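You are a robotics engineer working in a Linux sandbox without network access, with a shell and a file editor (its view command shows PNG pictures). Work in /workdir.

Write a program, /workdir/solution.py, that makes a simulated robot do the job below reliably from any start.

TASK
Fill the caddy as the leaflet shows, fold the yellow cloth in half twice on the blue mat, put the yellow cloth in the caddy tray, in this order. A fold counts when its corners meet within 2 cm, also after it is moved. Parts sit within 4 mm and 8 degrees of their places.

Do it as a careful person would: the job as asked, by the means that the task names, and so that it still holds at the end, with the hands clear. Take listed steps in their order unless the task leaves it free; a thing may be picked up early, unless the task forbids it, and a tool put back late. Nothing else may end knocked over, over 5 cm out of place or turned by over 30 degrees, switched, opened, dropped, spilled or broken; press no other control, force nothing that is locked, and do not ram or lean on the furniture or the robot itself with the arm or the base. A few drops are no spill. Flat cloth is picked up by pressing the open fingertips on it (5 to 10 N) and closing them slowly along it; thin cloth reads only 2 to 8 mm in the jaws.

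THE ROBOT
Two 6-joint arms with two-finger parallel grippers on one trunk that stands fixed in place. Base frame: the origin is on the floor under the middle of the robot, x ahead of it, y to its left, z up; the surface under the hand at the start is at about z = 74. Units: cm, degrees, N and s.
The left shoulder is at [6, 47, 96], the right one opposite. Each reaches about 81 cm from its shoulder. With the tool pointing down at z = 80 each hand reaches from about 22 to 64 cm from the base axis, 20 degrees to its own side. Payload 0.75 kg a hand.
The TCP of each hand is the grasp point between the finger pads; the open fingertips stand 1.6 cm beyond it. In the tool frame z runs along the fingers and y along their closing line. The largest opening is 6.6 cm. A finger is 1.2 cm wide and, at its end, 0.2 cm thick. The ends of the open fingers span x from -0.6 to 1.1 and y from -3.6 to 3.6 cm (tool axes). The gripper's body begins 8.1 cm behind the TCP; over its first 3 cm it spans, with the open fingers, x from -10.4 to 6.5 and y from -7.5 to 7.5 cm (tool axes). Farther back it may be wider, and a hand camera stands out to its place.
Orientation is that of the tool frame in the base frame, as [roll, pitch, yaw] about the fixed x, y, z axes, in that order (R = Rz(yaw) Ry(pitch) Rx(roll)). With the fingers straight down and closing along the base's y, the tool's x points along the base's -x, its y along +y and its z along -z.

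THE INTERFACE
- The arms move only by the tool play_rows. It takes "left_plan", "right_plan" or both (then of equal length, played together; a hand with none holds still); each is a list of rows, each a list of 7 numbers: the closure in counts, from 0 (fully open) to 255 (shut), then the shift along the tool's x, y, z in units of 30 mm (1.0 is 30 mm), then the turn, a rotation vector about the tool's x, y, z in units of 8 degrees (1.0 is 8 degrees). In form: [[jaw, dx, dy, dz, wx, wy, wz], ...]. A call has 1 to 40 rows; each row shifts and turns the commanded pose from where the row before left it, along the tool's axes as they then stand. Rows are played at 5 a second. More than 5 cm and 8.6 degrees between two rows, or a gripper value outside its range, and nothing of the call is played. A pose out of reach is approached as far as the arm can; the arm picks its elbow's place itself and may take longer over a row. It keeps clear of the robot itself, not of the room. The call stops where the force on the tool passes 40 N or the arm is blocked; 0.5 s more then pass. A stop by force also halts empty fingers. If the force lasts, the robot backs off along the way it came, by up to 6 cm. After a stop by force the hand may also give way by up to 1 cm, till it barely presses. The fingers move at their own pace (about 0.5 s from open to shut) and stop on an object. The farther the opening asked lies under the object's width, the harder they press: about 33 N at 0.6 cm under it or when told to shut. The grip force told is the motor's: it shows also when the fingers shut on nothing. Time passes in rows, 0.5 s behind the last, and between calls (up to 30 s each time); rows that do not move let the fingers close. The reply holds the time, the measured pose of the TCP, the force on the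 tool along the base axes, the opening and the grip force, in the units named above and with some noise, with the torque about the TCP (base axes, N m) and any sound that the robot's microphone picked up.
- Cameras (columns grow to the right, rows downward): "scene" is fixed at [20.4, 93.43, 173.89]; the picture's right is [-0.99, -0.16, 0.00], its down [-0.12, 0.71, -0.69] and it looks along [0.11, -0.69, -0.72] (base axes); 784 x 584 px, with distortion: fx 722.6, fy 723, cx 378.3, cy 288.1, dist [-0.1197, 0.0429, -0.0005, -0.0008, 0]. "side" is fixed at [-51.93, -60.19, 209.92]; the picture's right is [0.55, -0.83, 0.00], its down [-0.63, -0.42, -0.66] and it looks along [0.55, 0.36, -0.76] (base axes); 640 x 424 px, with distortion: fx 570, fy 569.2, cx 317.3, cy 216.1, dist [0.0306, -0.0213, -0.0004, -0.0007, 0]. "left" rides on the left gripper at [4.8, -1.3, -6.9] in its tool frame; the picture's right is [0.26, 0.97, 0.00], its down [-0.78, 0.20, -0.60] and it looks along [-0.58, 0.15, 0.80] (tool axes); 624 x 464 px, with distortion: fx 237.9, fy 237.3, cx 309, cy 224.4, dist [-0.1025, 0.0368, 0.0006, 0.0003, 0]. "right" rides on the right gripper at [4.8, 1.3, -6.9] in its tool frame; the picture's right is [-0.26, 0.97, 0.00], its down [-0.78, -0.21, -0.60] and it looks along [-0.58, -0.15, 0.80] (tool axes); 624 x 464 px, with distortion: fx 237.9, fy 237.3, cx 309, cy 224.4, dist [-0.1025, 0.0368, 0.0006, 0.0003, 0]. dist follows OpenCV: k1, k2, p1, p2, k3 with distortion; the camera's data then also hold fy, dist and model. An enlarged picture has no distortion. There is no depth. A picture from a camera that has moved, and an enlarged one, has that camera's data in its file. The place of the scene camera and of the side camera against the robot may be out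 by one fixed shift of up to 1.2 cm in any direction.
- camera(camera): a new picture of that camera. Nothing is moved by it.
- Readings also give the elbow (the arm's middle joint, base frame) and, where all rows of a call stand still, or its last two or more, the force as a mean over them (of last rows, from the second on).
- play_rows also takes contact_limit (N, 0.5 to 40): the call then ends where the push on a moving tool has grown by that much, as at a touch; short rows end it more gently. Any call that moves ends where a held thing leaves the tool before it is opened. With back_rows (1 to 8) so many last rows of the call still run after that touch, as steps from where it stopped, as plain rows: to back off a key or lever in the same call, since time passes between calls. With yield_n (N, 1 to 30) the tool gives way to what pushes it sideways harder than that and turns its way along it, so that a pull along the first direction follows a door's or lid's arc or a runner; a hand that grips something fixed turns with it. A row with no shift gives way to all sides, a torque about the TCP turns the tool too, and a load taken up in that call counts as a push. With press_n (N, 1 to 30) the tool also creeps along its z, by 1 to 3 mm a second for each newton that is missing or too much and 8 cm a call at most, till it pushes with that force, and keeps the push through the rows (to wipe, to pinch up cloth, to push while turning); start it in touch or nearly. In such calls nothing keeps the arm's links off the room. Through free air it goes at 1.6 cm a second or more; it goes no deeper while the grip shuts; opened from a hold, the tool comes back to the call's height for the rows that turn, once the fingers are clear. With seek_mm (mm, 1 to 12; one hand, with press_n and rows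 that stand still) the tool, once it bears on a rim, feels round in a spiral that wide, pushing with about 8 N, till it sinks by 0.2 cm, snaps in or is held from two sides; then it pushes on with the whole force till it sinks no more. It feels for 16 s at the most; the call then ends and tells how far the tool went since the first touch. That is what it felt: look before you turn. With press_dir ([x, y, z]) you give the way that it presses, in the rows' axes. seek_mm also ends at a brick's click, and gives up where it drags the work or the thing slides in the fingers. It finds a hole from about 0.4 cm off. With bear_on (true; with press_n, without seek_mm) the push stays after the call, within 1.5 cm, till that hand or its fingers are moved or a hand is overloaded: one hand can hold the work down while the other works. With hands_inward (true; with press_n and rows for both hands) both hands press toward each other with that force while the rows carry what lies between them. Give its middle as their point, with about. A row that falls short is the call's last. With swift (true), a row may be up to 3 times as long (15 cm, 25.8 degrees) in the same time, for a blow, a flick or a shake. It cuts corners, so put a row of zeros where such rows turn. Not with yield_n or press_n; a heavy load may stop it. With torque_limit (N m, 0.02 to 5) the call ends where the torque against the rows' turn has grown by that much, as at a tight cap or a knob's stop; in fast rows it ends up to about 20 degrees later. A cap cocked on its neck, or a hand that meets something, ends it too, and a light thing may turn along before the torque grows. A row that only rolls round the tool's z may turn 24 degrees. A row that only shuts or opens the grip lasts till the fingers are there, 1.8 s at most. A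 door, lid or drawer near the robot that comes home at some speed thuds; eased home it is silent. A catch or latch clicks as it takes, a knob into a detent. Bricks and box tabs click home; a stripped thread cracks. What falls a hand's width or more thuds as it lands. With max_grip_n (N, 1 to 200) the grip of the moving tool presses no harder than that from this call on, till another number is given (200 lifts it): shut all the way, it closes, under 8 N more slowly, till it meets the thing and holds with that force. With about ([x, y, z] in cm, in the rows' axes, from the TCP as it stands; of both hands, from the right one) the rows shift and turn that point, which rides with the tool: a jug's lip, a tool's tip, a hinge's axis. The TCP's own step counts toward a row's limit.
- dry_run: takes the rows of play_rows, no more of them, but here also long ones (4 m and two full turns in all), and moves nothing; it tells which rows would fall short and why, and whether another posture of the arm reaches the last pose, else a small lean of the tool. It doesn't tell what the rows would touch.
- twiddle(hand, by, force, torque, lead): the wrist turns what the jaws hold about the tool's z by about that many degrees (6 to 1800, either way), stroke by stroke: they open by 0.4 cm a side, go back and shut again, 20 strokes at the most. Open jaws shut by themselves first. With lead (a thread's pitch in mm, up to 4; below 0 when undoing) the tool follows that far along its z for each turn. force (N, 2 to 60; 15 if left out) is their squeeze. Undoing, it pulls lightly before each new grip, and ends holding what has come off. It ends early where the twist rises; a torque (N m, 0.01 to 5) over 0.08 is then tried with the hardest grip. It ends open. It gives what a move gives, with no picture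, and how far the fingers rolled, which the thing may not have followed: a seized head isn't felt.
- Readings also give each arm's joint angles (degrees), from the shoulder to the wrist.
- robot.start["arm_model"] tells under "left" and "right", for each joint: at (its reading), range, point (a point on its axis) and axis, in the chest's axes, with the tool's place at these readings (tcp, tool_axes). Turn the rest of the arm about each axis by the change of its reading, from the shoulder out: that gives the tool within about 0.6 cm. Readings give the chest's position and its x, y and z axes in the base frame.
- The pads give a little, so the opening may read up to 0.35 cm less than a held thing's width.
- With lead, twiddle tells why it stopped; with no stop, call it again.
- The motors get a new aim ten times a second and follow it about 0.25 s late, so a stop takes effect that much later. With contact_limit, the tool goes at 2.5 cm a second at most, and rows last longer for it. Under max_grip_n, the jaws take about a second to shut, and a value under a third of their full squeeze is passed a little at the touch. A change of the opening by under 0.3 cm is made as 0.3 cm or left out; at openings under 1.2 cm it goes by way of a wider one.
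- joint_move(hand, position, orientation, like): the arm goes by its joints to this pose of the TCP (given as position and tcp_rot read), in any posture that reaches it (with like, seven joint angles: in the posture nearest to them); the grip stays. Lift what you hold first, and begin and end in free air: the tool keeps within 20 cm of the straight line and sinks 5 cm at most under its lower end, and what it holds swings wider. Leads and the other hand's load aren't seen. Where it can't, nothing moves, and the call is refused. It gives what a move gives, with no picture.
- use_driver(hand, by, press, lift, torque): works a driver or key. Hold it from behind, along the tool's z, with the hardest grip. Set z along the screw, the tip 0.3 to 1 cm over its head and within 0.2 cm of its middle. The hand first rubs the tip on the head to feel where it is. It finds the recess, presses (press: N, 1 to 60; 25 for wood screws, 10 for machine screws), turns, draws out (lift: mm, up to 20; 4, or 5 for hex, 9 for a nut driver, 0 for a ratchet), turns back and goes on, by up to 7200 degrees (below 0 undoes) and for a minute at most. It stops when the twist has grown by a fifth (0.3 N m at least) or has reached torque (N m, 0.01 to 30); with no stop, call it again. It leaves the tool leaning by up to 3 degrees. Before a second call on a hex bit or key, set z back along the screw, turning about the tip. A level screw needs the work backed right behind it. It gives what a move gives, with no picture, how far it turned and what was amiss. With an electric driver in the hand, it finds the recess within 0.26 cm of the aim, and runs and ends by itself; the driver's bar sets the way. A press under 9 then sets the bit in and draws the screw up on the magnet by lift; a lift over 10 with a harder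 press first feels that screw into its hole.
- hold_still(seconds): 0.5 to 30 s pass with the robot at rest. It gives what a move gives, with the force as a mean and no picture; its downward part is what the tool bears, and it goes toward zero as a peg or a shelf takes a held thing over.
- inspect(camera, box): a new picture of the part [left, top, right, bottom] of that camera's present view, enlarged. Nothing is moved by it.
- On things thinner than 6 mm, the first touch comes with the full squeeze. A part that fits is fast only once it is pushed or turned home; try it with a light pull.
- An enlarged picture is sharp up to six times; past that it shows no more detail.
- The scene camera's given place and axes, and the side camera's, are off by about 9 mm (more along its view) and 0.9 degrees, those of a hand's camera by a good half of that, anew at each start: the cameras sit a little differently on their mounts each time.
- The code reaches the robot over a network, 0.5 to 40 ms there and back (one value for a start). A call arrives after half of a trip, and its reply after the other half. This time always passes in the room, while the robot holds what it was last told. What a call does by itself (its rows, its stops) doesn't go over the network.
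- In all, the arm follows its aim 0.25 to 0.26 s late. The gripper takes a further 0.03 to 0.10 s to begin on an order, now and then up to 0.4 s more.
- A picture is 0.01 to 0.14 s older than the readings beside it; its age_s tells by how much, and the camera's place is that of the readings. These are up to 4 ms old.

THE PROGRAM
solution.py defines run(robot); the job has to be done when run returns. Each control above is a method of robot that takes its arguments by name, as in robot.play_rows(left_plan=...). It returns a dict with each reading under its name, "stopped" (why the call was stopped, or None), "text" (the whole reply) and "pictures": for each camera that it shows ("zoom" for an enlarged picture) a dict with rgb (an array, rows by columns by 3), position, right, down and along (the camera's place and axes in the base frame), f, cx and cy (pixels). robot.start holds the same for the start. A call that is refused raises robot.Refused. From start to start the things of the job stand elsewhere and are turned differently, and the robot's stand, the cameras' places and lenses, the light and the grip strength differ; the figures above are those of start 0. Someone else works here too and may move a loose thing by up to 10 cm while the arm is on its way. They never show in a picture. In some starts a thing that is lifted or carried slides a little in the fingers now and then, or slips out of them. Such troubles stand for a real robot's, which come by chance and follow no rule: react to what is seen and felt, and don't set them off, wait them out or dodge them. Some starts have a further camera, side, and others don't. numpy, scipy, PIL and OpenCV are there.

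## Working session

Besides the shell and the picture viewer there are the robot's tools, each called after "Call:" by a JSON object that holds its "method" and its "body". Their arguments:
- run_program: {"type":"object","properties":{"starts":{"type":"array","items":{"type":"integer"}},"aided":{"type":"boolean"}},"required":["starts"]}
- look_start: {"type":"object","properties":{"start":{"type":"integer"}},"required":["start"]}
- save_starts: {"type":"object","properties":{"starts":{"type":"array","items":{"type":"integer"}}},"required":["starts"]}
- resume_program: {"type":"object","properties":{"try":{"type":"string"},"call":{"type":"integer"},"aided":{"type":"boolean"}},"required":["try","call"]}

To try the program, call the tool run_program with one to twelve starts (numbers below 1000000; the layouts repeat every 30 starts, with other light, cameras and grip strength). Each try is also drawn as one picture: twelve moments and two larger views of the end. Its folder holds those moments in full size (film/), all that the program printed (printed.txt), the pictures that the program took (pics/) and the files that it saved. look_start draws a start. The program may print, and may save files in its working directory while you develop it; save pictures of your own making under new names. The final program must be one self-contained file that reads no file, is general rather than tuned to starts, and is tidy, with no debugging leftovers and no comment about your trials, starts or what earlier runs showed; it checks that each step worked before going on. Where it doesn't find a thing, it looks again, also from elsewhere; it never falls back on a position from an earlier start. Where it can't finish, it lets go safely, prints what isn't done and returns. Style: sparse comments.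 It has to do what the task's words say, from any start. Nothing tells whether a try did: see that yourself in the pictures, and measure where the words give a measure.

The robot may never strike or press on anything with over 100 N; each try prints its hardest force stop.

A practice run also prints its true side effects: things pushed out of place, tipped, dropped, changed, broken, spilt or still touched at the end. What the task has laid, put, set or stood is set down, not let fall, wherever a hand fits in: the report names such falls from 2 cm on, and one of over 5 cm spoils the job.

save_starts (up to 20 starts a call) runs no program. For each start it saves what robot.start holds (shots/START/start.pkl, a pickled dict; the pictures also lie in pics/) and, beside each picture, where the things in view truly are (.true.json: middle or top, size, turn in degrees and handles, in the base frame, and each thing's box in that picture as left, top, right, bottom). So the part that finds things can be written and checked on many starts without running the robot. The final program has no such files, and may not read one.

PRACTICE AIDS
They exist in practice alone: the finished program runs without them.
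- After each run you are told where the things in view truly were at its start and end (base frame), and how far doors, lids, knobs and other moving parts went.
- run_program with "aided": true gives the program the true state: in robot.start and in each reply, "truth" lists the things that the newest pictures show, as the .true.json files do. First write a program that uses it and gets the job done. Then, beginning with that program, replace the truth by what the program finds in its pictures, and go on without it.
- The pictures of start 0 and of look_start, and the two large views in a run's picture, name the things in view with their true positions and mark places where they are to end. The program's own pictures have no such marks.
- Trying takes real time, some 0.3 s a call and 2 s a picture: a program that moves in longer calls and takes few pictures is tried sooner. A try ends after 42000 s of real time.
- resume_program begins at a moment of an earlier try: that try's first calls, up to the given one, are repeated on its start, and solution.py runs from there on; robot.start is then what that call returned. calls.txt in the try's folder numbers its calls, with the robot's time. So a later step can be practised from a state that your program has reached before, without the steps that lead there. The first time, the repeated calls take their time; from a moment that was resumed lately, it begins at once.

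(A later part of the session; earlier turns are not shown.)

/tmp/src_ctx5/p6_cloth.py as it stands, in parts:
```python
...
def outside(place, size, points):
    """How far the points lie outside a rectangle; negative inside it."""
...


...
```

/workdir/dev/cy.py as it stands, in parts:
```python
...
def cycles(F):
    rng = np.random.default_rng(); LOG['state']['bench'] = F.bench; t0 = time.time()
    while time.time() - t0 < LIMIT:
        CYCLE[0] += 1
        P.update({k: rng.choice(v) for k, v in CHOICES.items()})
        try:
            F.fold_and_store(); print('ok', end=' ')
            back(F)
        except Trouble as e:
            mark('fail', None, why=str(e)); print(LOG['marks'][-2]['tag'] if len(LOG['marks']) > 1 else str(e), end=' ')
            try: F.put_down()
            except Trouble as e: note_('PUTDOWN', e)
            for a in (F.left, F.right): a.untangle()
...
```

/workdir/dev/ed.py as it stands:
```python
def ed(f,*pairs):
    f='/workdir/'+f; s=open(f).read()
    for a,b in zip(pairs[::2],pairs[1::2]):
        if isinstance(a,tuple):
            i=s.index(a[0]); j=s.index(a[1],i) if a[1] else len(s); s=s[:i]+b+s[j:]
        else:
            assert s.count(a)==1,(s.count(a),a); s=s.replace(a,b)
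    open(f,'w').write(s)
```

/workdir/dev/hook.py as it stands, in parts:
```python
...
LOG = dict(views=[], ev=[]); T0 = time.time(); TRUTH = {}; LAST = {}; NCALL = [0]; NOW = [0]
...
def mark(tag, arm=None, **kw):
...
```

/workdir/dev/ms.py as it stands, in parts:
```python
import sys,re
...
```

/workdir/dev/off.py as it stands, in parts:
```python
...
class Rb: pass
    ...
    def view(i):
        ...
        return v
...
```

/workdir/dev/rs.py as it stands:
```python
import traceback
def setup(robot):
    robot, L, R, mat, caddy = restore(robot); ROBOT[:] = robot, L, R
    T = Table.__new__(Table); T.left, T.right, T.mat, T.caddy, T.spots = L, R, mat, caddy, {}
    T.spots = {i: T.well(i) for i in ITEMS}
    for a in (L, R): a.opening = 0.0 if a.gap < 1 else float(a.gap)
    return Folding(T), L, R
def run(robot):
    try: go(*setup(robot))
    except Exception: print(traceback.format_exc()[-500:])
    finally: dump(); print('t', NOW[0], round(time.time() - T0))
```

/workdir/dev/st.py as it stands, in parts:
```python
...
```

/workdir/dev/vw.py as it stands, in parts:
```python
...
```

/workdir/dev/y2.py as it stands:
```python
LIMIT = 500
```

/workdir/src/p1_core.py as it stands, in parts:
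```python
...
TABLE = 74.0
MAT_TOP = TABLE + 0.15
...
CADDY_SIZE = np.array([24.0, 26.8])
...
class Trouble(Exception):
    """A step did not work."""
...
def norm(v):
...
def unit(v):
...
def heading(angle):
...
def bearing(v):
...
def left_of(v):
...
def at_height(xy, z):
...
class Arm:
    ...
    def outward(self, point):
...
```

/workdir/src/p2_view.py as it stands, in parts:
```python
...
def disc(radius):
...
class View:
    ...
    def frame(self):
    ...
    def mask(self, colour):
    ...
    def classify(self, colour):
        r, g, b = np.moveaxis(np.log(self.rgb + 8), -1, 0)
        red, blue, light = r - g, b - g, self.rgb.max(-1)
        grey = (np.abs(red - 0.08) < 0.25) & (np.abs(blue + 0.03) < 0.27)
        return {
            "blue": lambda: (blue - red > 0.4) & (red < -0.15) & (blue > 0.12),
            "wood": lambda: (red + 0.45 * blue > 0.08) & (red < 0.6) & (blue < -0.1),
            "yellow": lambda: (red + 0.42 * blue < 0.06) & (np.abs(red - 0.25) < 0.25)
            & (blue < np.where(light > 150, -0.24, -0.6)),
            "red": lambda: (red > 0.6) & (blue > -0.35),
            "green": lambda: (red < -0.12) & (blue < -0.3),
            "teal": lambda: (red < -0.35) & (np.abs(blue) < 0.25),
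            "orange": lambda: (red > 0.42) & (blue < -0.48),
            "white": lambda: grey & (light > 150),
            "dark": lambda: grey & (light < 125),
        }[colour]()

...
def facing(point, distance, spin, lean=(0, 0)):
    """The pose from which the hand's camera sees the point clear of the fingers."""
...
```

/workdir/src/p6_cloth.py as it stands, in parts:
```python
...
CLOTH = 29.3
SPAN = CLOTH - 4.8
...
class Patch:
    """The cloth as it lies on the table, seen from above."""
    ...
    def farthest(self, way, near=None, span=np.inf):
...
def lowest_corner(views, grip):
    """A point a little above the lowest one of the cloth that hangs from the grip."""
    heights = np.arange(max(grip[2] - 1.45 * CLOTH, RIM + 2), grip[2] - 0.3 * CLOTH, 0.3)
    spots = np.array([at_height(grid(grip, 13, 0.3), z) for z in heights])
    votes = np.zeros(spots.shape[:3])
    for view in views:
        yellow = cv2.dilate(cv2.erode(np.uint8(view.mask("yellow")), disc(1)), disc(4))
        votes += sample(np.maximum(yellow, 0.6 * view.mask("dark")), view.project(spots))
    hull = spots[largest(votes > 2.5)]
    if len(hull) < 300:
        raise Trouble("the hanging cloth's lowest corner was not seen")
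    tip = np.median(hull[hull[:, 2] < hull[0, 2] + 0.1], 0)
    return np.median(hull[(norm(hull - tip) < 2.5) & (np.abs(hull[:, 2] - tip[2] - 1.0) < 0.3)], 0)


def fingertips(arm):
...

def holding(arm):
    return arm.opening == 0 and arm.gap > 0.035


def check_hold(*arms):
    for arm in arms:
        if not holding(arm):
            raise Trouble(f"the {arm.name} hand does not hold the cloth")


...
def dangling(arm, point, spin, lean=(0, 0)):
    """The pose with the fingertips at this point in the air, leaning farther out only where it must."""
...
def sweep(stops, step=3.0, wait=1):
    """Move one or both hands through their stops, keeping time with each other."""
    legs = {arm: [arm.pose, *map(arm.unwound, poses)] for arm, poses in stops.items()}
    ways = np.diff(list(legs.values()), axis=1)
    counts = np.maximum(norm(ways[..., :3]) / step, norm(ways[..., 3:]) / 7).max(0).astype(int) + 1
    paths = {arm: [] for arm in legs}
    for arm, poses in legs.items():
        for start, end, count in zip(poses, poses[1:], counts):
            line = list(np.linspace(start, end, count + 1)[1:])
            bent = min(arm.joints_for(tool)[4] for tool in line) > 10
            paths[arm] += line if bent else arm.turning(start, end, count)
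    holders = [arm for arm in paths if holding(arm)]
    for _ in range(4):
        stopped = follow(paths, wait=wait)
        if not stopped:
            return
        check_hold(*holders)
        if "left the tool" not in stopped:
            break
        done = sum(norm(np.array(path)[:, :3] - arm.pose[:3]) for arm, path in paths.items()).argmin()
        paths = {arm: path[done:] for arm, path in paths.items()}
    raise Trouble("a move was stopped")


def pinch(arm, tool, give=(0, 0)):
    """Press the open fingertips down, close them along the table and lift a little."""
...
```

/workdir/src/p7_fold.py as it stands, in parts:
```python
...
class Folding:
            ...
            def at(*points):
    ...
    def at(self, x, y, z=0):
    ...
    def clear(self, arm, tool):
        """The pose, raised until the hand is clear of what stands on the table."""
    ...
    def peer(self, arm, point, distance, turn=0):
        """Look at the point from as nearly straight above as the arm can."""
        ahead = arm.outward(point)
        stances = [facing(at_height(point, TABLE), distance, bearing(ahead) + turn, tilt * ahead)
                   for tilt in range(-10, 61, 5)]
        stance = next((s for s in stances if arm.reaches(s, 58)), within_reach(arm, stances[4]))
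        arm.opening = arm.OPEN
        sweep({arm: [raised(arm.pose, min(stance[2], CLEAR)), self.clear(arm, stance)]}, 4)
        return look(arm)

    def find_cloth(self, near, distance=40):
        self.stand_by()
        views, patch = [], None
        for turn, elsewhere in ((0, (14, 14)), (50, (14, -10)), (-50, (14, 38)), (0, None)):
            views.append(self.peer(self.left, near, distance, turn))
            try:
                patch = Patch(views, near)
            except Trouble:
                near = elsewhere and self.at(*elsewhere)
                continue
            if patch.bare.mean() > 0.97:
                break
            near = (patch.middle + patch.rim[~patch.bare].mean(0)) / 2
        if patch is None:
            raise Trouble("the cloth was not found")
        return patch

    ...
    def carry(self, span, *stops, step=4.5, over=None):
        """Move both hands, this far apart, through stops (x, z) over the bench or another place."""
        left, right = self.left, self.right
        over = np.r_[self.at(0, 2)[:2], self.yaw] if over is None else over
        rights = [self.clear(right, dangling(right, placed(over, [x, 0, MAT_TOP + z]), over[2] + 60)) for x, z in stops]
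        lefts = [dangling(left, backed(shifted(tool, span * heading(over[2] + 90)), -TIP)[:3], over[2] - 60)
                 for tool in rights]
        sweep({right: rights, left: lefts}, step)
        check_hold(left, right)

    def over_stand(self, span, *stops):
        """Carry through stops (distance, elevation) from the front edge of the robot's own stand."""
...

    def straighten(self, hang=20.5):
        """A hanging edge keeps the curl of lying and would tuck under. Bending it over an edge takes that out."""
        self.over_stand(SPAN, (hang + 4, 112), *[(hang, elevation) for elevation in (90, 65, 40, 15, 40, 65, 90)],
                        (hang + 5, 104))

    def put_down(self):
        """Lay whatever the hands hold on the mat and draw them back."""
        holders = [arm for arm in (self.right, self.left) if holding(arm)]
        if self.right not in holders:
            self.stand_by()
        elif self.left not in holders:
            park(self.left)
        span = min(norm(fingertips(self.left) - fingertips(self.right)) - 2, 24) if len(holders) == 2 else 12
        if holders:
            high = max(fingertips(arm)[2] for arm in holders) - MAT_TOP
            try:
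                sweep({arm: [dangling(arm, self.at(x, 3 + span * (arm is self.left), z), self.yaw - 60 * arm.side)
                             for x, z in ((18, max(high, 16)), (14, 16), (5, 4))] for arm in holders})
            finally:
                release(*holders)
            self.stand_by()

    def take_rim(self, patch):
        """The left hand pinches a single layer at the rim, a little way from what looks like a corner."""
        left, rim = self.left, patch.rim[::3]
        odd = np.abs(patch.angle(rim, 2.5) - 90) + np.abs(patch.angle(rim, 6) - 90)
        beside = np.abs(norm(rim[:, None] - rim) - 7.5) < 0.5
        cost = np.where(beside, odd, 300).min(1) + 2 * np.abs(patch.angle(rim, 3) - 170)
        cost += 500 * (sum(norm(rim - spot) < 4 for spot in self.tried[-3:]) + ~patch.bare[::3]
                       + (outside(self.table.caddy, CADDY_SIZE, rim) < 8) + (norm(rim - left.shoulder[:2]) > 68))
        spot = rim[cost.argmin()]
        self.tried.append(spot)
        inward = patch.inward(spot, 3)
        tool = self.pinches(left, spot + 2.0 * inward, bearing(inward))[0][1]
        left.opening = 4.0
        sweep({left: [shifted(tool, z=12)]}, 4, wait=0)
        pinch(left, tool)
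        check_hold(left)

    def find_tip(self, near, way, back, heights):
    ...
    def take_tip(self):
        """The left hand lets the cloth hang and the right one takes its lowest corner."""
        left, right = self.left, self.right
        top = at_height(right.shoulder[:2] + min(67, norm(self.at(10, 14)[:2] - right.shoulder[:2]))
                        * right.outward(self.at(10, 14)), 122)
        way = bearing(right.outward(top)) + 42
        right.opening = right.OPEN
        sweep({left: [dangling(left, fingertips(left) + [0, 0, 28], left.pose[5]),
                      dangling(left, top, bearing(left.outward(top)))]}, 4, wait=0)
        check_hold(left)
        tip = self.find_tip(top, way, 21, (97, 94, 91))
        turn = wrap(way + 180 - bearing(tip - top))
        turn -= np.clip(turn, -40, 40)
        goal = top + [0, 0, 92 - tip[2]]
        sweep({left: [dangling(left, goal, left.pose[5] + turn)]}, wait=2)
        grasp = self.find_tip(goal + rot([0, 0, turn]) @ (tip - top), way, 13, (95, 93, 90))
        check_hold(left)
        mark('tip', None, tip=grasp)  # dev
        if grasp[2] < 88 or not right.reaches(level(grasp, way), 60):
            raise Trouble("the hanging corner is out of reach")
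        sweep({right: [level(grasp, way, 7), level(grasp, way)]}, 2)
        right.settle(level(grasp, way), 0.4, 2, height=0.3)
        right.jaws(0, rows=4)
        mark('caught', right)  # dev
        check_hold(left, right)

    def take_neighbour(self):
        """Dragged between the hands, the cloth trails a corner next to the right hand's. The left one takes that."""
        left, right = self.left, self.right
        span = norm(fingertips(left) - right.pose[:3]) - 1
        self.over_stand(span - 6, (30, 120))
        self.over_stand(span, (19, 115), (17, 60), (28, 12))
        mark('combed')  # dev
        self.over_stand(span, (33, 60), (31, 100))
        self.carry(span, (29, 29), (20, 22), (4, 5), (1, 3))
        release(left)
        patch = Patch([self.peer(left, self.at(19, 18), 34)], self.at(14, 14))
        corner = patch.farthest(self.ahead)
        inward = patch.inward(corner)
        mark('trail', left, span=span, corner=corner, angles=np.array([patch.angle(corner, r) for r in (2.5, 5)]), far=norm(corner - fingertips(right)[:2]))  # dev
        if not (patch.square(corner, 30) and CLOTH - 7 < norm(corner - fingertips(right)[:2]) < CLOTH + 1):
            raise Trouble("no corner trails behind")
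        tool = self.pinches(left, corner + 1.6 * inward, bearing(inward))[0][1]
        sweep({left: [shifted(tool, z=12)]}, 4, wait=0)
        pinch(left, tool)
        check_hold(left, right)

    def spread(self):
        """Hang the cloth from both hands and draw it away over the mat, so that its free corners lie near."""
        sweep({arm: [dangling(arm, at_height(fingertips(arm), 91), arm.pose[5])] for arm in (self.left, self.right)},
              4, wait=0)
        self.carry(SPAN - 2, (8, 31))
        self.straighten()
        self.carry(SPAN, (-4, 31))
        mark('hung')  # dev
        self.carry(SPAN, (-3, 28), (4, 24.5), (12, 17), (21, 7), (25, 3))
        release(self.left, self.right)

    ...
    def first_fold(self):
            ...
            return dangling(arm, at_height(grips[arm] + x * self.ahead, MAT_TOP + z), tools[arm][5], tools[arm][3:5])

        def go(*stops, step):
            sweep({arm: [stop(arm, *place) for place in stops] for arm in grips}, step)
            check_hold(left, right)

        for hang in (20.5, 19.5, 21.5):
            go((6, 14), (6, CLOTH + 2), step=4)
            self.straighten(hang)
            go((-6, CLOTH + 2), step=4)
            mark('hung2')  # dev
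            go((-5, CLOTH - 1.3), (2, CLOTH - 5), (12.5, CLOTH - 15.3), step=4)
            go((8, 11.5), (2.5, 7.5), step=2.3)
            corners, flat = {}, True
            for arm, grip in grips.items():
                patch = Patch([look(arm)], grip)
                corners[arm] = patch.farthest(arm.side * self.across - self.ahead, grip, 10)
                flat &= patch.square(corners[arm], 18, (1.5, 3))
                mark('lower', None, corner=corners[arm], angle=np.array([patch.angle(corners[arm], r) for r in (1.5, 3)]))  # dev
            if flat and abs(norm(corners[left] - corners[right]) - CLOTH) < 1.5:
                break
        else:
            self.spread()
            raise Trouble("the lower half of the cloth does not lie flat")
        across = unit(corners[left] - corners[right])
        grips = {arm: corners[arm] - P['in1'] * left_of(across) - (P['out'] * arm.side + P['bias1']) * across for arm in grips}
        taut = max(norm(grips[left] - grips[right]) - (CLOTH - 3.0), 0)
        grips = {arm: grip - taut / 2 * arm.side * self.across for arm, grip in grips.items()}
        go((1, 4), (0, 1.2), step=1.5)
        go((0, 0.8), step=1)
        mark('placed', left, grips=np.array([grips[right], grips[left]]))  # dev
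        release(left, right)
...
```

View /workdir/view/a.png

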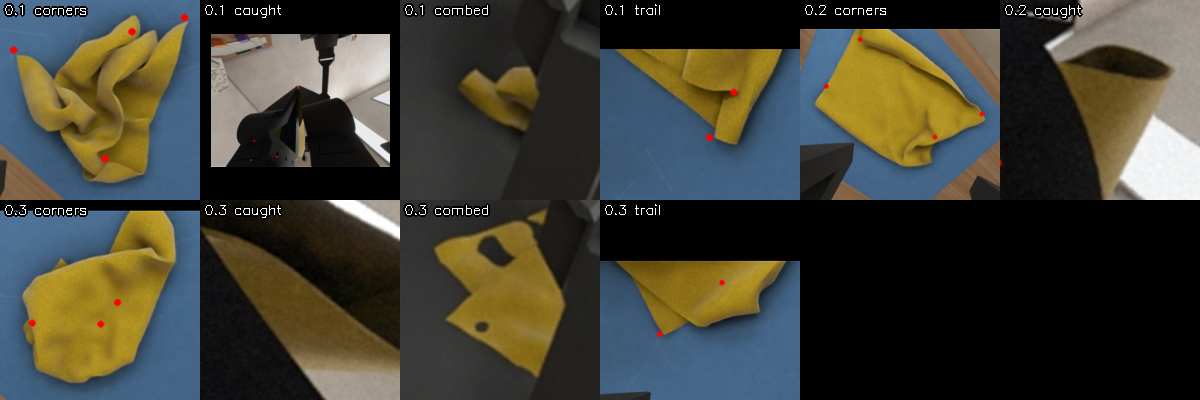

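```bash
cd /workdir && python3 dev/vw.py 037 20,21,22,23,24,25 3 yellow; cat dev/t4.py; python3 dev/ms.py 037 tip
```

```text
exec(open('/workdir/dev/off.py').read())
np.set_printoptions(precision=1)
ims=[];tags=[]
for r in sorted(glob.glob('runs/'+sys.argv[1]+'*')):
    D=load(r[5:]); M=D['marks']
    for a,b in zip(M,M[1:]):
        if a['tag']=='pinched' and b['tag'] in('tip','fail') and b['view']-a['view'] in (2,5) and D['views'][b['view']]['cam']=='right':
            out=[]
            for ids in (range(a['view']+1,a['view']+3),range(a['view']+3,b['view']+1)):
                if not len(ids): continue
                vs=[D['view'](i) for i in ids]; L=D['arms']['left']; L.note(vs[0].log['reply'])
                tr=[v.truth['yellow cloth'] for v in vs if 'yellow cloth' in v.truth]
                c=min(tr[0]['own_corners'],key=lambda c:c[2]) if tr else None
                try: t=lowest_corner(vs,fingertips(L))
                except Trouble: t=None
                out+=[t,c,'camz',np.array([v.frame[2,3] for v in vs]).round()]
            print(r[-2:],a['cycle'],a['view']+1,*out)
0.1 tip v9 tip=[31.4,7.1,93.2] c [[30.4,7.2,91.8],[43.7,4.9,101.9],[44.9,7.9,114.0],[42.1,7.1,99.6]] L [40.7,10.1,117.7] R [37.3,-11.4,91.6]
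0.2 tip v25 tip=[44.1,8.1,91.3] c [[42.4,9.4,96.5],[43.5,5.5,89.4],[38.5,8.2,101.0],[37.2,6.7,115.3]] L [41.1,9.9,120.3] R [46.2,-3.6,91.8]
0.3 tip v36 tip=[46.3,7.2,91.6] c [[42.0,7.9,97.2],[45.7,7.2,90.1],[38.7,6.5,100.0],[38.4,5.6,117.2]] L [41.2,9.9,117.7] R [47.5,-4.4,92.0]
```

View /workdir/view/a.png

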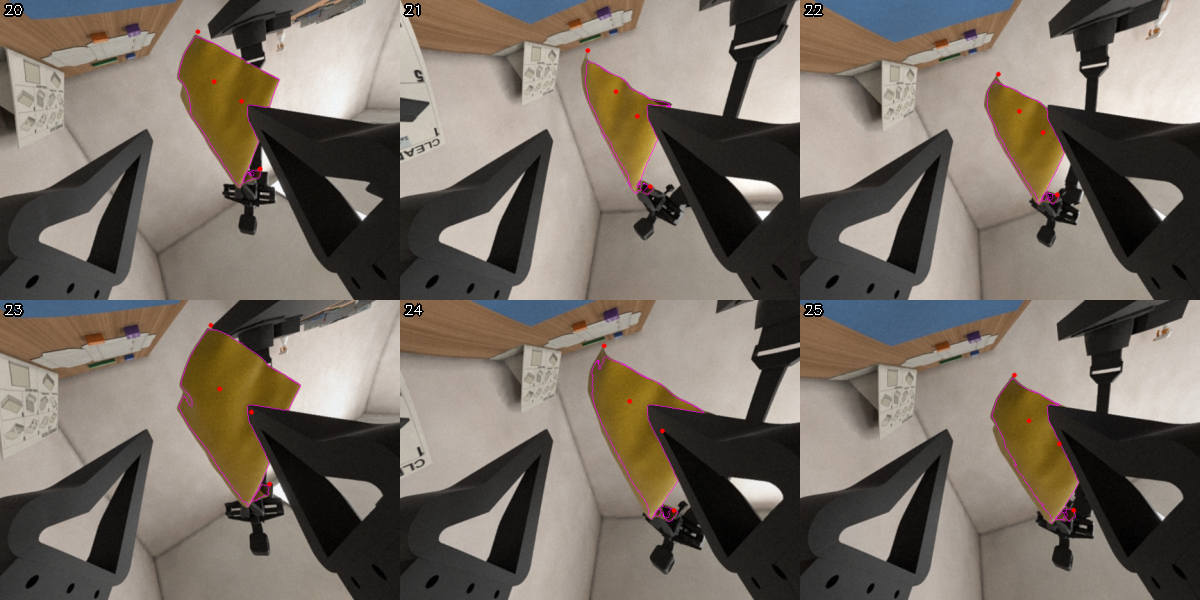

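```bash
cd /workdir && python3 - <<'E'
import sys; sys.path.insert(0,'dev')
from ed import ed
ed('src/p2_view.py', ('            "yellow": lambda', '            "red": lambda'), '''            "straw": lambda: (red + 0.42 * blue < 0.06) & (np.abs(red - 0.25) < 0.25) & (blue < -0.24),
            "yellow": lambda: self.mask("straw") & ((light > 150) | (blue < -0.6)),
''')
ed('src/p6_cloth.py', ('        yellow = cv2.dilate(cv2.erode', '        votes +='), '''        near = cv2.dilate(cv2.erode(np.uint8(view.mask("yellow")), disc(1)), disc(16))
        yellow = cv2.dilate(cv2.erode(near & view.mask("straw"), disc(1)), disc(3))
''', "    return np.median(hull[(norm(hull - tip) < 2.5) & (np.abs(hull[:, 2] - tip[2] - 1.0) < 0.3)], 0)", "    return tip + 1.4 * unit(hull[norm(hull - tip) < 3].mean(0) - tip)")
ed('dev/t4.py', "in (2,5)", "in (3,6)", "range(a['view']+1,a['view']+3),range(a['view']+3,b['view']+1)", "range(a['view']+1,a['view']+4),range(a['view']+4,b['view']+1)", "out+=[t,c,'camz',np.array([v.frame[2,3] for v in vs]).round()]", "out+=[c,None if t is None or c is None else t-c]")
E
python3 dev/t4.py 037; python3 dev/vw.py 037 7,8,9,23,24,25,34,35,36 5 straw
```

```text
t0 1 4 [37.2, 20.3, 94.1] [-0.1  0.5  1.9] [30.4, 6.9, 91.9] [ 0.9 -0.1  1.3]
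t0 2 20 [43.8, 6.2, 91.1] [0.8 1.  2.1] [43.6, 5.7, 89.4] [0.3 0.6 1.5]
t0 3 31 [45.4, 8.2, 94.7] [0.7 0.1 1.6] [45.7, 7.2, 90.1] [0.6 0.5 1.6]
```

View /workdir/view/a.png

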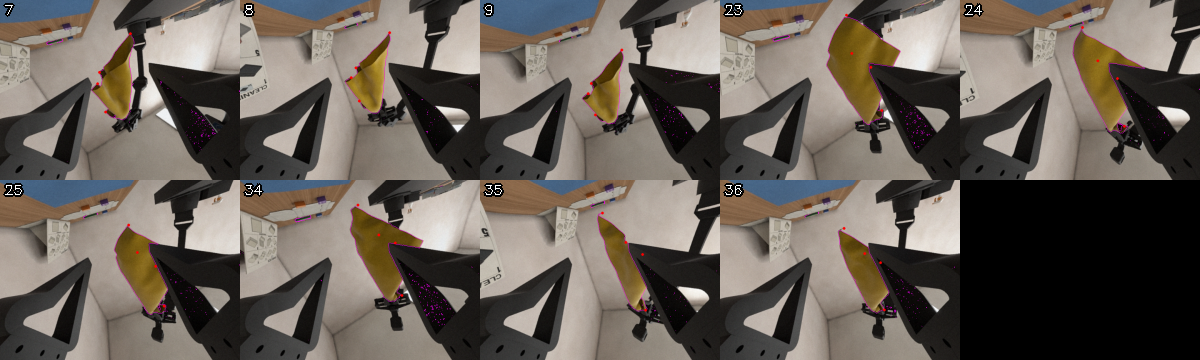

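```bash
cd /workdir && python3 - <<'E'
import sys; sys.path.insert(0,'dev')
from ed import ed
ed('src/p6_cloth.py', "tip + 1.4 * unit(", "tip + 1.0 * unit(")
ed('src/p7_fold.py',
"        ahead = arm.outward(point)\n        stances = [facing(at_height(point, TABLE), distance,", "        ahead = arm.outward(point)\n        point = point[:2] - 0.1 * distance * heading(bearing(ahead) + turn)\n        stances = [facing(at_height(point, TABLE), distance,",
"def find_cloth(self, near, distance=40)", "def find_cloth(self, near, distance=44)",
('        span = min(norm(fingertips(self.left) - fingertips(self.right)) - 2, 24)', '            finally:'), '''        span = min(norm(fingertips(self.left) - fingertips(self.right)) - 1, 24) if len(holders) == 2 else 12
        if holders:
            high = max(fingertips(arm)[2] for arm in holders) - MAT_TOP
            stops = (18, max(high, 16)), (28, max(high - 8, 16)), (24, min(high, 25)), (12, 11), (1, 3)
            try:
                sweep({arm: [self.clear(arm, dangling(arm, self.at(x, 3 + span * (arm is self.left), z),
                                                      self.yaw - 60 * arm.side)) for x, z in stops]
                       for arm in holders}, 4.5)
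''',
('        """The left hand pinches a single layer at the rim', '        self.tried.append'), '''        """The left hand pinches the top layer at the rim, a little way from the part that trails farthest."""
        left, rim = self.left, patch.rim[::3]
        far = patch.farthest(self.ahead)
        cost = 3 * np.abs(norm(rim - far) - 9) - np.abs((rim - far) @ left_of(unit(far - patch.middle)))
        cost += 50 * (sum(norm(rim - spot) < 3 for spot in self.tried[-2:]) + ~patch.bare[::3]
                      + 3 * (outside(self.table.caddy, CADDY_SIZE, rim) < 6) + 3 * (norm(rim - left.shoulder[:2]) > 69))
        spot = rim[cost.argmin()]
''',
"* right.outward(self.at(10, 14)), 122)", "* right.outward(self.at(10, 14)), 126)",
"(97, 94, 91))\n", '''(95, 92, 89))
        mark('length', None, length=norm(tip - top))  # dev
        if norm(tip - top) < CLOTH - 1:
            raise Trouble("the cloth is not held near its edge")
''',
"92 - tip[2]", "94 - tip[2]", "(95, 93, 90)", "(94.5, 93, 91)",
"Patch([self.peer(left, self.at(19, 18), 34)]", "Patch([self.peer(left, self.at(17, 17), 36)]",
'''    def spread(self):
''', '''    def spread(self, span):
''', "self.carry(SPAN - 2, (8, 31))\n        self.straighten()\n        self.carry(SPAN, (-4", "self.carry(span - 1, (8, 31))\n        self.straighten(span)\n        self.carry(span, (-4", "self.carry(SPAN, (-3, 28)", "self.carry(span, (-3, 28)",
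"def straighten(self, hang=20.5)", "def straighten(self, span, hang=20.5)", "self.over_stand(SPAN,", "self.over_stand(span,", "self.straighten(hang)", "self.straighten(SPAN, hang)",
"            self.spread()\n            raise", "            self.spread(SPAN)\n            raise",
"            self.spread()\n            corners", "            self.spread(min(norm(fingertips(self.left) - fingertips(self.right)), SPAN - 0.5))\n            corners")
E
echo 'LIMIT = 900' > dev/y2.py; dev/mk.sh dev/st.py dev/rs.py dev/cy.py dev/y2.py
```

```text
(no output)
```

Call:
{"method": "resume_program", "body": {"try": "013_start0", "call": 158, "aided": true}}

```text
start 0: the program ran to its end; ended at 585 s after 198 calls; force stops 1, the hardest at 40 N; side effects: screen cloth is still touched; picture: runs/038_start0/film.png
truly, at the start (base frame, cm): air duster middle [32.5, -5.3, 79.9], turned -26.0 degrees; putty pot middle [27.5, -19.3, 76.8], turned 145.0 degrees; screen spray middle [33.4, -12.1, 79.3], turned 169.0 degrees; swab tube middle [28.5, -10.8, 78.0], turned -97.0 degrees; keyboard brush middle [26.7, -27.7, 77.8], turned -112.0 degrees; yellow cloth middle [53.8, 16.8, 76.0], its own corners [[41.8, 19.5, 75.6], [45.9, 15.8, 74.3], [55.4, 5.0, 74.3], [58.7, 21.7, 77.6]], 29% lying open; blue mat top [50.5, 17.5, 74.2], turned -100.0 degrees; caddy tray top [46.5, -17.3, 74.4], turned -100.0 degrees; caddy middle [49.5, -17.8, 75.5], turned -100.0 degrees
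truly, at the end (base frame, cm): air duster middle [60.3, -11.9, 80.3], turned -81.0 degrees; putty pot middle [59.4, -17.2, 77.2], turned 153.0 degrees; screen spray middle [58.6, -22.1, 79.7], turned -127.0 degrees; swab tube middle [57.8, -26.3, 78.4], turned -74.0 degrees; keyboard brush middle [57.2, -30.1, 78.2], turned -94.0 degrees; yellow cloth middle [34.3, -28.1, 82.6], its own corners [[30.1, -27.8, 74.2], [30.5, -27.4, 100.2], [31.7, -29.3, 75.0], [31.4, -25.6, 74.8]], 17% lying open; blue mat top [50.5, 17.5, 74.2], turned -100.0 degrees; caddy tray top [45.6, -18.2, 74.4], turned -100.0 degrees; caddy middle [48.5, -18.7, 75.5], turned -100.0 degrees
truly, parts that move: white spares box right front ear turns from 90 (shut) to 0 (open) degrees: -0 at the start, -0 to -0 on the way, -0 at the end; white spares box right side turns from 90 (shut) to 0 (open) degrees: 0 at the start, 0 to 0 on the way, 0 at the end; white spares box inner wall turns from 90 (shut) to 0 (open) degrees: 0 at the start, 0 to 0 on the way, 0 at the end; white spares box wall top turns from 90 (shut) to 0 (open) degrees: -0 at the start, -0 to -0 on the way, -0 at the end; white spares box right back ear turns from 90 (shut) to 0 (open) degrees: 0 at the start, 0 to 0 on the way, 0 at the end; white spares box right lid wing turns from 90 (shut) to 0 (open) degrees: 0 at the start, 0 to 0 on the way, 0 at the end
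caught corners corners corners corners corners corners corners corners corners corners corners corners corners corners corners corners corners corners corners corners t 585.1 907
```

```bash
cd /workdir && python3 dev/tg.py 038 'combed|trail|corners|lower|strip|square|stored' 6; grep STOP runs/038*/log.txt | cut -c1-120; python3 dev/ms.py 038 'caught|trail|corners|lower|placed|strip|square|stored'; python3 dev/ms.py 038 'length|fail' | sed 's/ c \[.*//'
```

```text
21
[36 319 152] STOP play_rows stopped in row 5 (left hand): the force on the tool passed its limit at 40 N (the readings a
0.1 corners v2 corners=[[44.9,14.9],[42.6,19.6]] angles=[[125.8,66.0],[131.4,82.0]] width=5.2 area=246.2 c [[41.8,19.5,75.6],[45.9,15.8,74.3],[55.4,5.0,74.3],[58.7,21.7,77.6]] L [50.6,29.8,108.3] R [31.9,-28.2,94.7]
0.1 caught v11 c [[41.5,15.7,107.5],[42.4,3.7,92.3],[40.3,9.5,96.9],[42.0,13.8,119.5]] L [41.0,10.0,126.7] R [42.2,7.3,93.7]
0.2 corners v15 corners=[[22.9,-84.0],[30.2,-20.2]] angles=[[99.4,67.7],[84.7,51.4]] width=64.3 area=1074.3 c [[30.1,-27.8,74.2],[30.5,-27.4,100.3],[31.6,-29.3,75.0],[31.3,-25.6,74.8]] L [25.0,-12.0,100.5] R [31.8,-26.2,97.6]
0.3 corners v19 corners=[[22.7,-83.6],[30.2,-20.0]] angles=[[127.9,63.9],[102.8,50.7]] width=64.0 area=1097.4 c [[30.1,-27.8,74.2],[30.5,-27.4,100.3],[31.6,-29.3,75.0],[31.3,-25.6,74.8]] L [24.9,-12.5,100.4] R [31.8,-26.2,97.6]
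0.4 corners v23 corners=[[11.9,-94.9],[30.3,-20.0]] angles=[[82.5,38.8],[68.8,47.4]] width=77.1 area=1485.6 c [[30.1,-27.8,74.2],[30.5,-27.4,100.3],[31.6,-29.3,75.0],[31.4,-25.6,74.8]] L [40.2,-18.2,91.0] R [31.8,-26.2,97.6]
0.5 corners v27 corners=[[12.4,-94.9],[30.1,-20.0]] angles=[[70.5,44.1],[61.1,47.1]] width=77.0 area=1471.0 c [[30.1,-27.8,74.2],[30.5,-27.4,100.3],[31.6,-29.3,75.0],[31.4,-25.6,74.8]] L [40.4,-18.3,91.0] R [31.8,-26.2,97.6]
0.6 corners v31 corners=[[23.1,-84.2],[30.3,-20.1]] angles=[[114.7,64.4],[92.6,52.6]] width=64.5 area=1101.9 c [[30.1,-27.8,74.2],[30.5,-27.4,100.2],[31.7,-29.3,75.0],[31.4,-25.6,74.8]] L [24.7,-12.4,100.6] R [31.8,-26.2,97.6]
0.7 corners v35 corners=[[22.9,-84.0],[30.1,-20.1]] angles=[[118.0,65.2],[95.8,50.3]] width=64.3 area=1085.1 c [[30.1,-27.8,74.2],[30.5,-27.4,100.2],[31.7,-29.3,75.0],[31.4,-25.6,74.8]] L [24.7,-11.9,100.6] R [31.8,-26.2,97.6]
0.8 corners v39 corners=[[23.0,-83.5],[30.2,-20.1]] angles=[[132.4,65.6],[102.2,52.6]] width=63.9 area=1082.7 c [[30.1,-27.8,74.2],[30.5,-27.4,100.2],[31.7,-29.3,75.0],[31.4,-25.6,74.8]] L [24.8,-12.4,100.8] R [31.8,-26.2,97.6]
0.9 corners v43 corners=[[23.1,-84.0],[30.2,-20.1]] angles=[[121.7,67.7],[95.0,51.7]] width=64.3 area=1091.5 c [[30.1,-27.8,74.2],[30.5,-27.4,100.2],[31.7,-29.3,75.0],[31.4,-25.6,74.8]] L [24.8,-12.3,100.4] R [31.8,-26.2,97.6]
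0.10 corners v47 corners=[[22.9,-84.0],[30.1,-20.1]] angles=[[115.9,70.1],[93.8,52.4]] width=64.3 area=1090.0 c [[30.1,-27.8,74.2],[30.5,-27.4,100.2],[31.7,-29.3,75.0],[31.4,-25.6,74.8]] L [24.7,-12.1,100.5] R [31.8,-26.2,97.6]
0.11 corners v51 corners=[[22.2,-83.6],[30.2,-20.2]] angles=[[120.9,67.2],[102.3,52.4]] width=64.0 area=1107.1 c [[30.1,-27.8,74.2],[30.5,-27.4,100.2],[31.7,-29.3,75.0],[31.4,-25.6,74.8]] L [24.8,-12.6,100.2] R [31.8,-26.2,97.6]
0.12 corners v55 corners=[[22.3,-83.0],[30.1,-20.1]] angles=[[136.5,69.3],[110.4,52.6]] width=63.3 area=1089.3 c [[30.1,-27.8,74.2],[30.5,-27.4,100.2],[31.7,-29.3,75.0],[31.4,-25.6,74.8]] L [24.5,-12.2,100.5] R [31.8,-26.2,97.6]
0.13 corners v59 corners=[[23.0,-84.0],[30.2,-20.1]] angles=[[115.9,67.2],[94.3,53.3]] width=64.3 area=1087.3 c [[30.1,-27.8,74.2],[30.5,-27.4,100.2],[31.7,-29.3,75.0],[31.4,-25.6,74.8]] L [25.1,-12.3,100.5] R [31.8,-26.2,97.6]
0.14 corners v63 corners=[[23.1,-83.8],[30.2,-20.1]] angles=[[131.2,68.9],[98.5,52.9]] width=64.0 area=1087.1 c [[30.1,-27.8,74.2],[30.5,-27.4,100.2],[31.7,-29.3,75.0],[31.4,-25.6,74.8]] L [24.8,-12.2,100.5] R [31.8,-26.2,97.6]
0.15 corners v67 corners=[[23.4,-83.9],[30.1,-20.1]] angles=[[114.7,66.8],[93.1,51.9]] width=64.2 area=1067.1 c [[30.1,-27.8,74.2],[30.5,-27.4,100.2],[31.7,-29.3,75.0],[31.4,-25.6,74.8]] L [25.2,-12.1,100.7] R [31.8,-26.2,97.6]
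0.16 corners v71 corners=[[22.9,-84.1],[30.1,-20.2]] angles=[[98.6,69.3],[84.6,52.2]] width=64.3 area=1082.5 c [[30.1,-27.8,74.2],[30.5,-27.4,100.2],[31.7,-29.3,75.0],[31.4,-25.6,74.8]] L [24.8,-12.3,100.6] R [31.8,-26.2,97.6]
0.17 corners v75 corners=[[22.1,-83.1],[30.2,-20.1]] angles=[[126.2,68.1],[109.4,53.6]] width=63.5 area=1092.1 c [[30.1,-27.8,74.2],[30.5,-27.4,100.2],[31.7,-29.3,75.0],[31.4,-25.6,74.8]] L [24.8,-12.3,100.6] R [31.8,-26.2,97.6]
0.18 corners v79 corners=[[22.0,-83.1],[30.2,-20.1]] angles=[[127.9,68.5],[111.2,53.4]] width=63.5 area=1095.2 c [[30.1,-27.8,74.2],[30.5,-27.4,100.2],[31.7,-29.3,75.0],[31.4,-25.6,74.8]] L [24.8,-12.4,100.5] R [31.8,-26.2,97.6]
0.19 corners v83 corners=[[22.7,-83.4],[30.2,-20.1]] angles=[[130.8,65.2],[101.8,50.9]] width=63.8 area=1086.6 c [[30.1,-27.8,74.2],[30.5,-27.4,100.2],[31.7,-29.3,75.0],[31.4,-25.6,74.8]] L [25.0,-12.1,100.3] R [31.8,-26.2,97.6]
0.20 corners v87 corners=[[22.6,-83.5],[30.1,-20.1]] angles=[[135.3,66.8],[106.1,54.4]] width=63.8 area=1094.1 c [[30.1,-27.8,74.2],[30.5,-27.4,100.2],[31.7,-29.3,75.0],[31.4,-25.6,74.8]] L [24.8,-12.3,100.5] R [31.8,-26.2,97.6]
0.21 corners v91 corners=[[22.6,-83.6],[30.1,-20.1]] angles=[[129.5,66.4],[105.9,50.1]] width=63.9 area=1089.4 c [[30.1,-27.8,74.2],[30.5,-27.4,100.2],[31.7,-29.3,75.0],[31.4,-25.6,74.8]] L [25.0,-12.4,100.6] R [31.8,-26.2,97.6]
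0.1 length v7 length=32.8
0.1 fail v11 why=the right hand does not hold the cloth
0.2 fail v15 why=the left hand does not reach the cloth
0.3 fail v19 why=the left hand does not reach the cloth
0.4 fail v23 why=the left hand does not reach the cloth
0.5 fail v27 why=the left hand does not reach the cloth
0.6 fail v31 why=the left hand does not reach the cloth
0.7 fail v35 why=the left hand does not reach the cloth
0.8 fail v39 why=the left hand does not reach the cloth
0.9 fail v43 why=the left hand does not reach the cloth
0.10 fail v47 why=the left hand does not reach the cloth
0.11 fail v51 why=the left hand does not reach the cloth
0.12 fail v55 why=the left hand does not reach the cloth
0.13 fail v59 why=the left hand does not reach the cloth
0.14 fail v63 why=the left hand does not reach the cloth
0.15 fail v67 why=the left hand does not reach the cloth
0.16 fail v71 why=the left hand does not reach the cloth
0.17 fail v75 why=the left hand does not reach the cloth
0.18 fail v79 why=the left hand does not reach the cloth
0.19 fail v83 why=the left hand does not reach the cloth
0.20 fail v87 why=the left hand does not reach the cloth
0.21 fail v91 why=the left hand does not reach the cloth
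```

View /workdir/view/a.png

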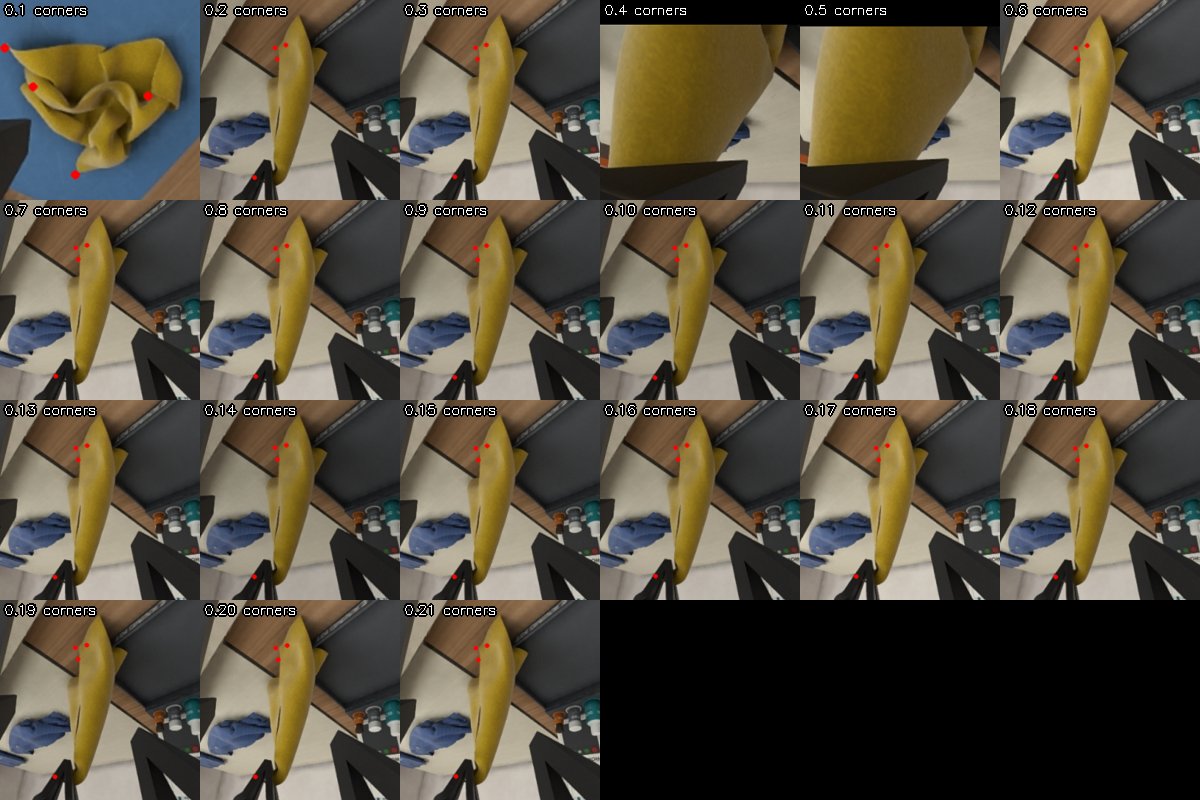

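```bash
cd /workdir && grep -h 'MARK caught' runs/03*/log.txt | awk '{printf "%s ",$7}'; echo
python3 - <<'E'
import sys; sys.path.insert(0,'dev')
from ed import ed
ed('src/p6_cloth.py', ('def holding(arm)', 'def check_hold'), '', "        if not holding(arm):", "        if arm.gap < 0.035:", "if holding(arm)]", "if arm.opening == 0 and arm.gap > 0.08]")
ed('src/p7_fold.py', "if holding(arm)]", "if arm.opening == 0]",
"        sweep({right: rights, left: lefts}, step)\n        check_hold(left, right)\n", "        sweep({right: rights, left: lefts}, step)\n",
"        mark('caught', right)  # dev\n        check_hold(left, right)\n", "        mark('caught', right)  # dev\n",
"        pinch(left, tool)\n        check_hold(left, right)\n", "        pinch(left, tool)\n        check_hold(left)\n",
"for arm in grips}, step)\n            check_hold(left, right)\n", "for arm in grips}, step)\n")
ed('dev/cy.py', "    while time.time() - t0 < LIMIT:", "    while time.time() - t0 < LIMIT and [m['tag'] for m in LOG['marks'][-6:]] != ['corners', 'fail'] * 3:")
E
dev/mk.sh dev/st.py dev/rs.py dev/cy.py dev/y2.py
```

```text
0.17 0.17 0.00 0.00 0.17 0.09 0.15 0.19 0.18 0.30 0.00 0.19 0.17 0.15 0.00 0.15 0.00 
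```

Call:
{"method": "resume_program", "body": {"try": "013_start0", "call": 158, "aided": true}}

```text
start 0: the program ran to its end; ended at 782 s after 304 calls; force stops 0; side effects: none; picture: runs/039_start0/film.png
truly, at the start (base frame, cm): air duster middle [32.5, -5.3, 79.9], turned -26.0 degrees; putty pot middle [27.5, -19.3, 76.8], turned 145.0 degrees; screen spray middle [33.4, -12.1, 79.3], turned 169.0 degrees; swab tube middle [28.5, -10.8, 78.0], turned -97.0 degrees; keyboard brush middle [26.7, -27.7, 77.8], turned -112.0 degrees; yellow cloth middle [53.8, 16.8, 76.0], its own corners [[41.8, 19.5, 75.6], [45.9, 15.8, 74.3], [55.4, 5.0, 74.3], [58.7, 21.7, 77.6]], 29% lying open; blue mat top [50.5, 17.5, 74.2], turned -100.0 degrees; caddy tray top [46.5, -17.3, 74.4], turned -100.0 degrees; caddy middle [49.5, -17.8, 75.5], turned -100.0 degrees
truly, at the end (base frame, cm): air duster middle [60.3, -11.9, 80.3], turned -81.0 degrees; putty pot middle [59.4, -17.2, 77.2], turned 153.0 degrees; screen spray middle [58.6, -22.1, 79.7], turned -127.0 degrees; yellow cloth middle [49.8, 15.9, 74.8], its own corners [[38.9, 18.9, 74.7], [39.0, 30.7, 75.5], [64.7, 21.6, 74.3], [62.7, 4.4, 74.3]], 68% lying open; blue mat top [50.5, 17.5, 74.2], turned -100.0 degrees; caddy tray top [45.6, -18.2, 74.4], turned -100.0 degrees; caddy middle [48.5, -18.7, 75.5], turned -100.0 degrees
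truly, parts that move: white spares box right front ear turns from 90 (shut) to 0 (open) degrees: -0 at the start, -0 to -0 on the way, -0 at the end; white spares box right side turns from 90 (shut) to 0 (open) degrees: 0 at the start, 0 to 0 on the way, 0 at the end; white spares box inner wall turns from 90 (shut) to 0 (open) degrees: 0 at the start, 0 to 0 on the way, 0 at the end; white spares box wall top turns from 90 (shut) to 0 (open) degrees: -0 at the start, -0 to -0 on the way, -0 at the end; white spares box right back ear turns from 90 (shut) to 0 (open) degrees: 0 at the start, 0 to 0 on the way, 0 at the end; white spares box right lid wing turns from 90 (shut) to 0 (open) degrees: 0 at the start, 0 to 0 on the way, 0 at the end
pinched tip corners corners trail corners t 782.3 1158
```

```bash
cd /workdir && python3 dev/tg.py 039 'combed|trail|corners|lower|strip|square|stored' 6; grep STOP runs/039*/log.txt | cut -c1-120; python3 dev/ms.py 039 'placed|strip|square|stored'; python3 dev/ms.py 039 'length|fail|trail|corners|lower' | sed 's/ c \[.*//'
```

```text
17
[15 285 41] STOP play_rows stopped in row 4 (left hand): the held thing left the tool; the commanded pose is now the mea
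[283 740 1087] STOP play_rows stopped in row 3 (left hand): the held thing left the tool; the commanded pose is now the 
0.1 corners v2 corners=[[44.9,14.8],[42.7,19.6]] angles=[[126.2,73.8],[130.9,85.9]] width=5.3 area=246.6
0.1 fail v4 why=the left hand does not hold the cloth
0.2 corners v7 corners=[[43.8,15.2],[41.2,20.3]] angles=[[134.1,75.1],[139.8,83.1]] width=5.7 area=239.7
0.2 length v12 length=29.4
0.2 fail v15 why=the hanging corner is out of reach
0.3 corners v18 corners=[[33.6,15.4],[33.8,22.4]] angles=[[114.3,143.1],[90.7,119.3]] width=7.0 area=255.1
0.3 length v23 length=32.2
0.3 trail v30 span=31.8 corner=[54.6,16.6] angles=[106.8,99.3] far=23.8
0.3 corners v37 corners=[[36.8,3.9],[38.5,32.8]] angles=[[123.8,110.6],[124.9,99.5]] width=28.9 area=808.1
0.3 fail v37 why=the cloth does not lie open
0.4 corners v41 corners=[[36.9,3.9],[38.6,32.8]] angles=[[130.8,115.1],[127.8,101.0]] width=28.9 area=811.6
0.4 length v46 length=29.9
0.4 trail v53 span=28.6 corner=[54.7,15.9] angles=[102.3,97.9] far=23.6
0.4 corners v59 corners=[[40.6,2.8],[38.4,30.2]] angles=[[147.3,99.0],[125.5,92.2]] width=27.5 area=696.4
0.4 fail v59 why=the cloth does not lie open
0.5 corners v62 corners=[[40.5,2.8],[38.4,30.2]] angles=[[147.7,101.5],[124.0,94.3]] width=27.5 area=696.4
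0.5 length v67 length=29.6
0.5 trail v74 span=26.9 corner=[53.0,19.4] angles=[139.0,119.2] far=23.6
0.5 fail v74 why=no corner trails behind
0.6 corners v77 corners=[[32.5,7.7],[36.9,15.7]] angles=[[72.2,118.4],[58.8,96.9]] width=9.1 area=308.2
0.6 length v82 length=29.9
0.6 trail v89 span=25.9 corner=[54.1,17.4] angles=[99.8,93.0] far=23.4
0.6 corners v96 corners=[[34.7,12.2],[39.1,31.3]] angles=[[109.3,140.3],[107.6,113.1]] width=19.6 area=589.5
0.6 fail v96 why=the cloth does not lie open
```

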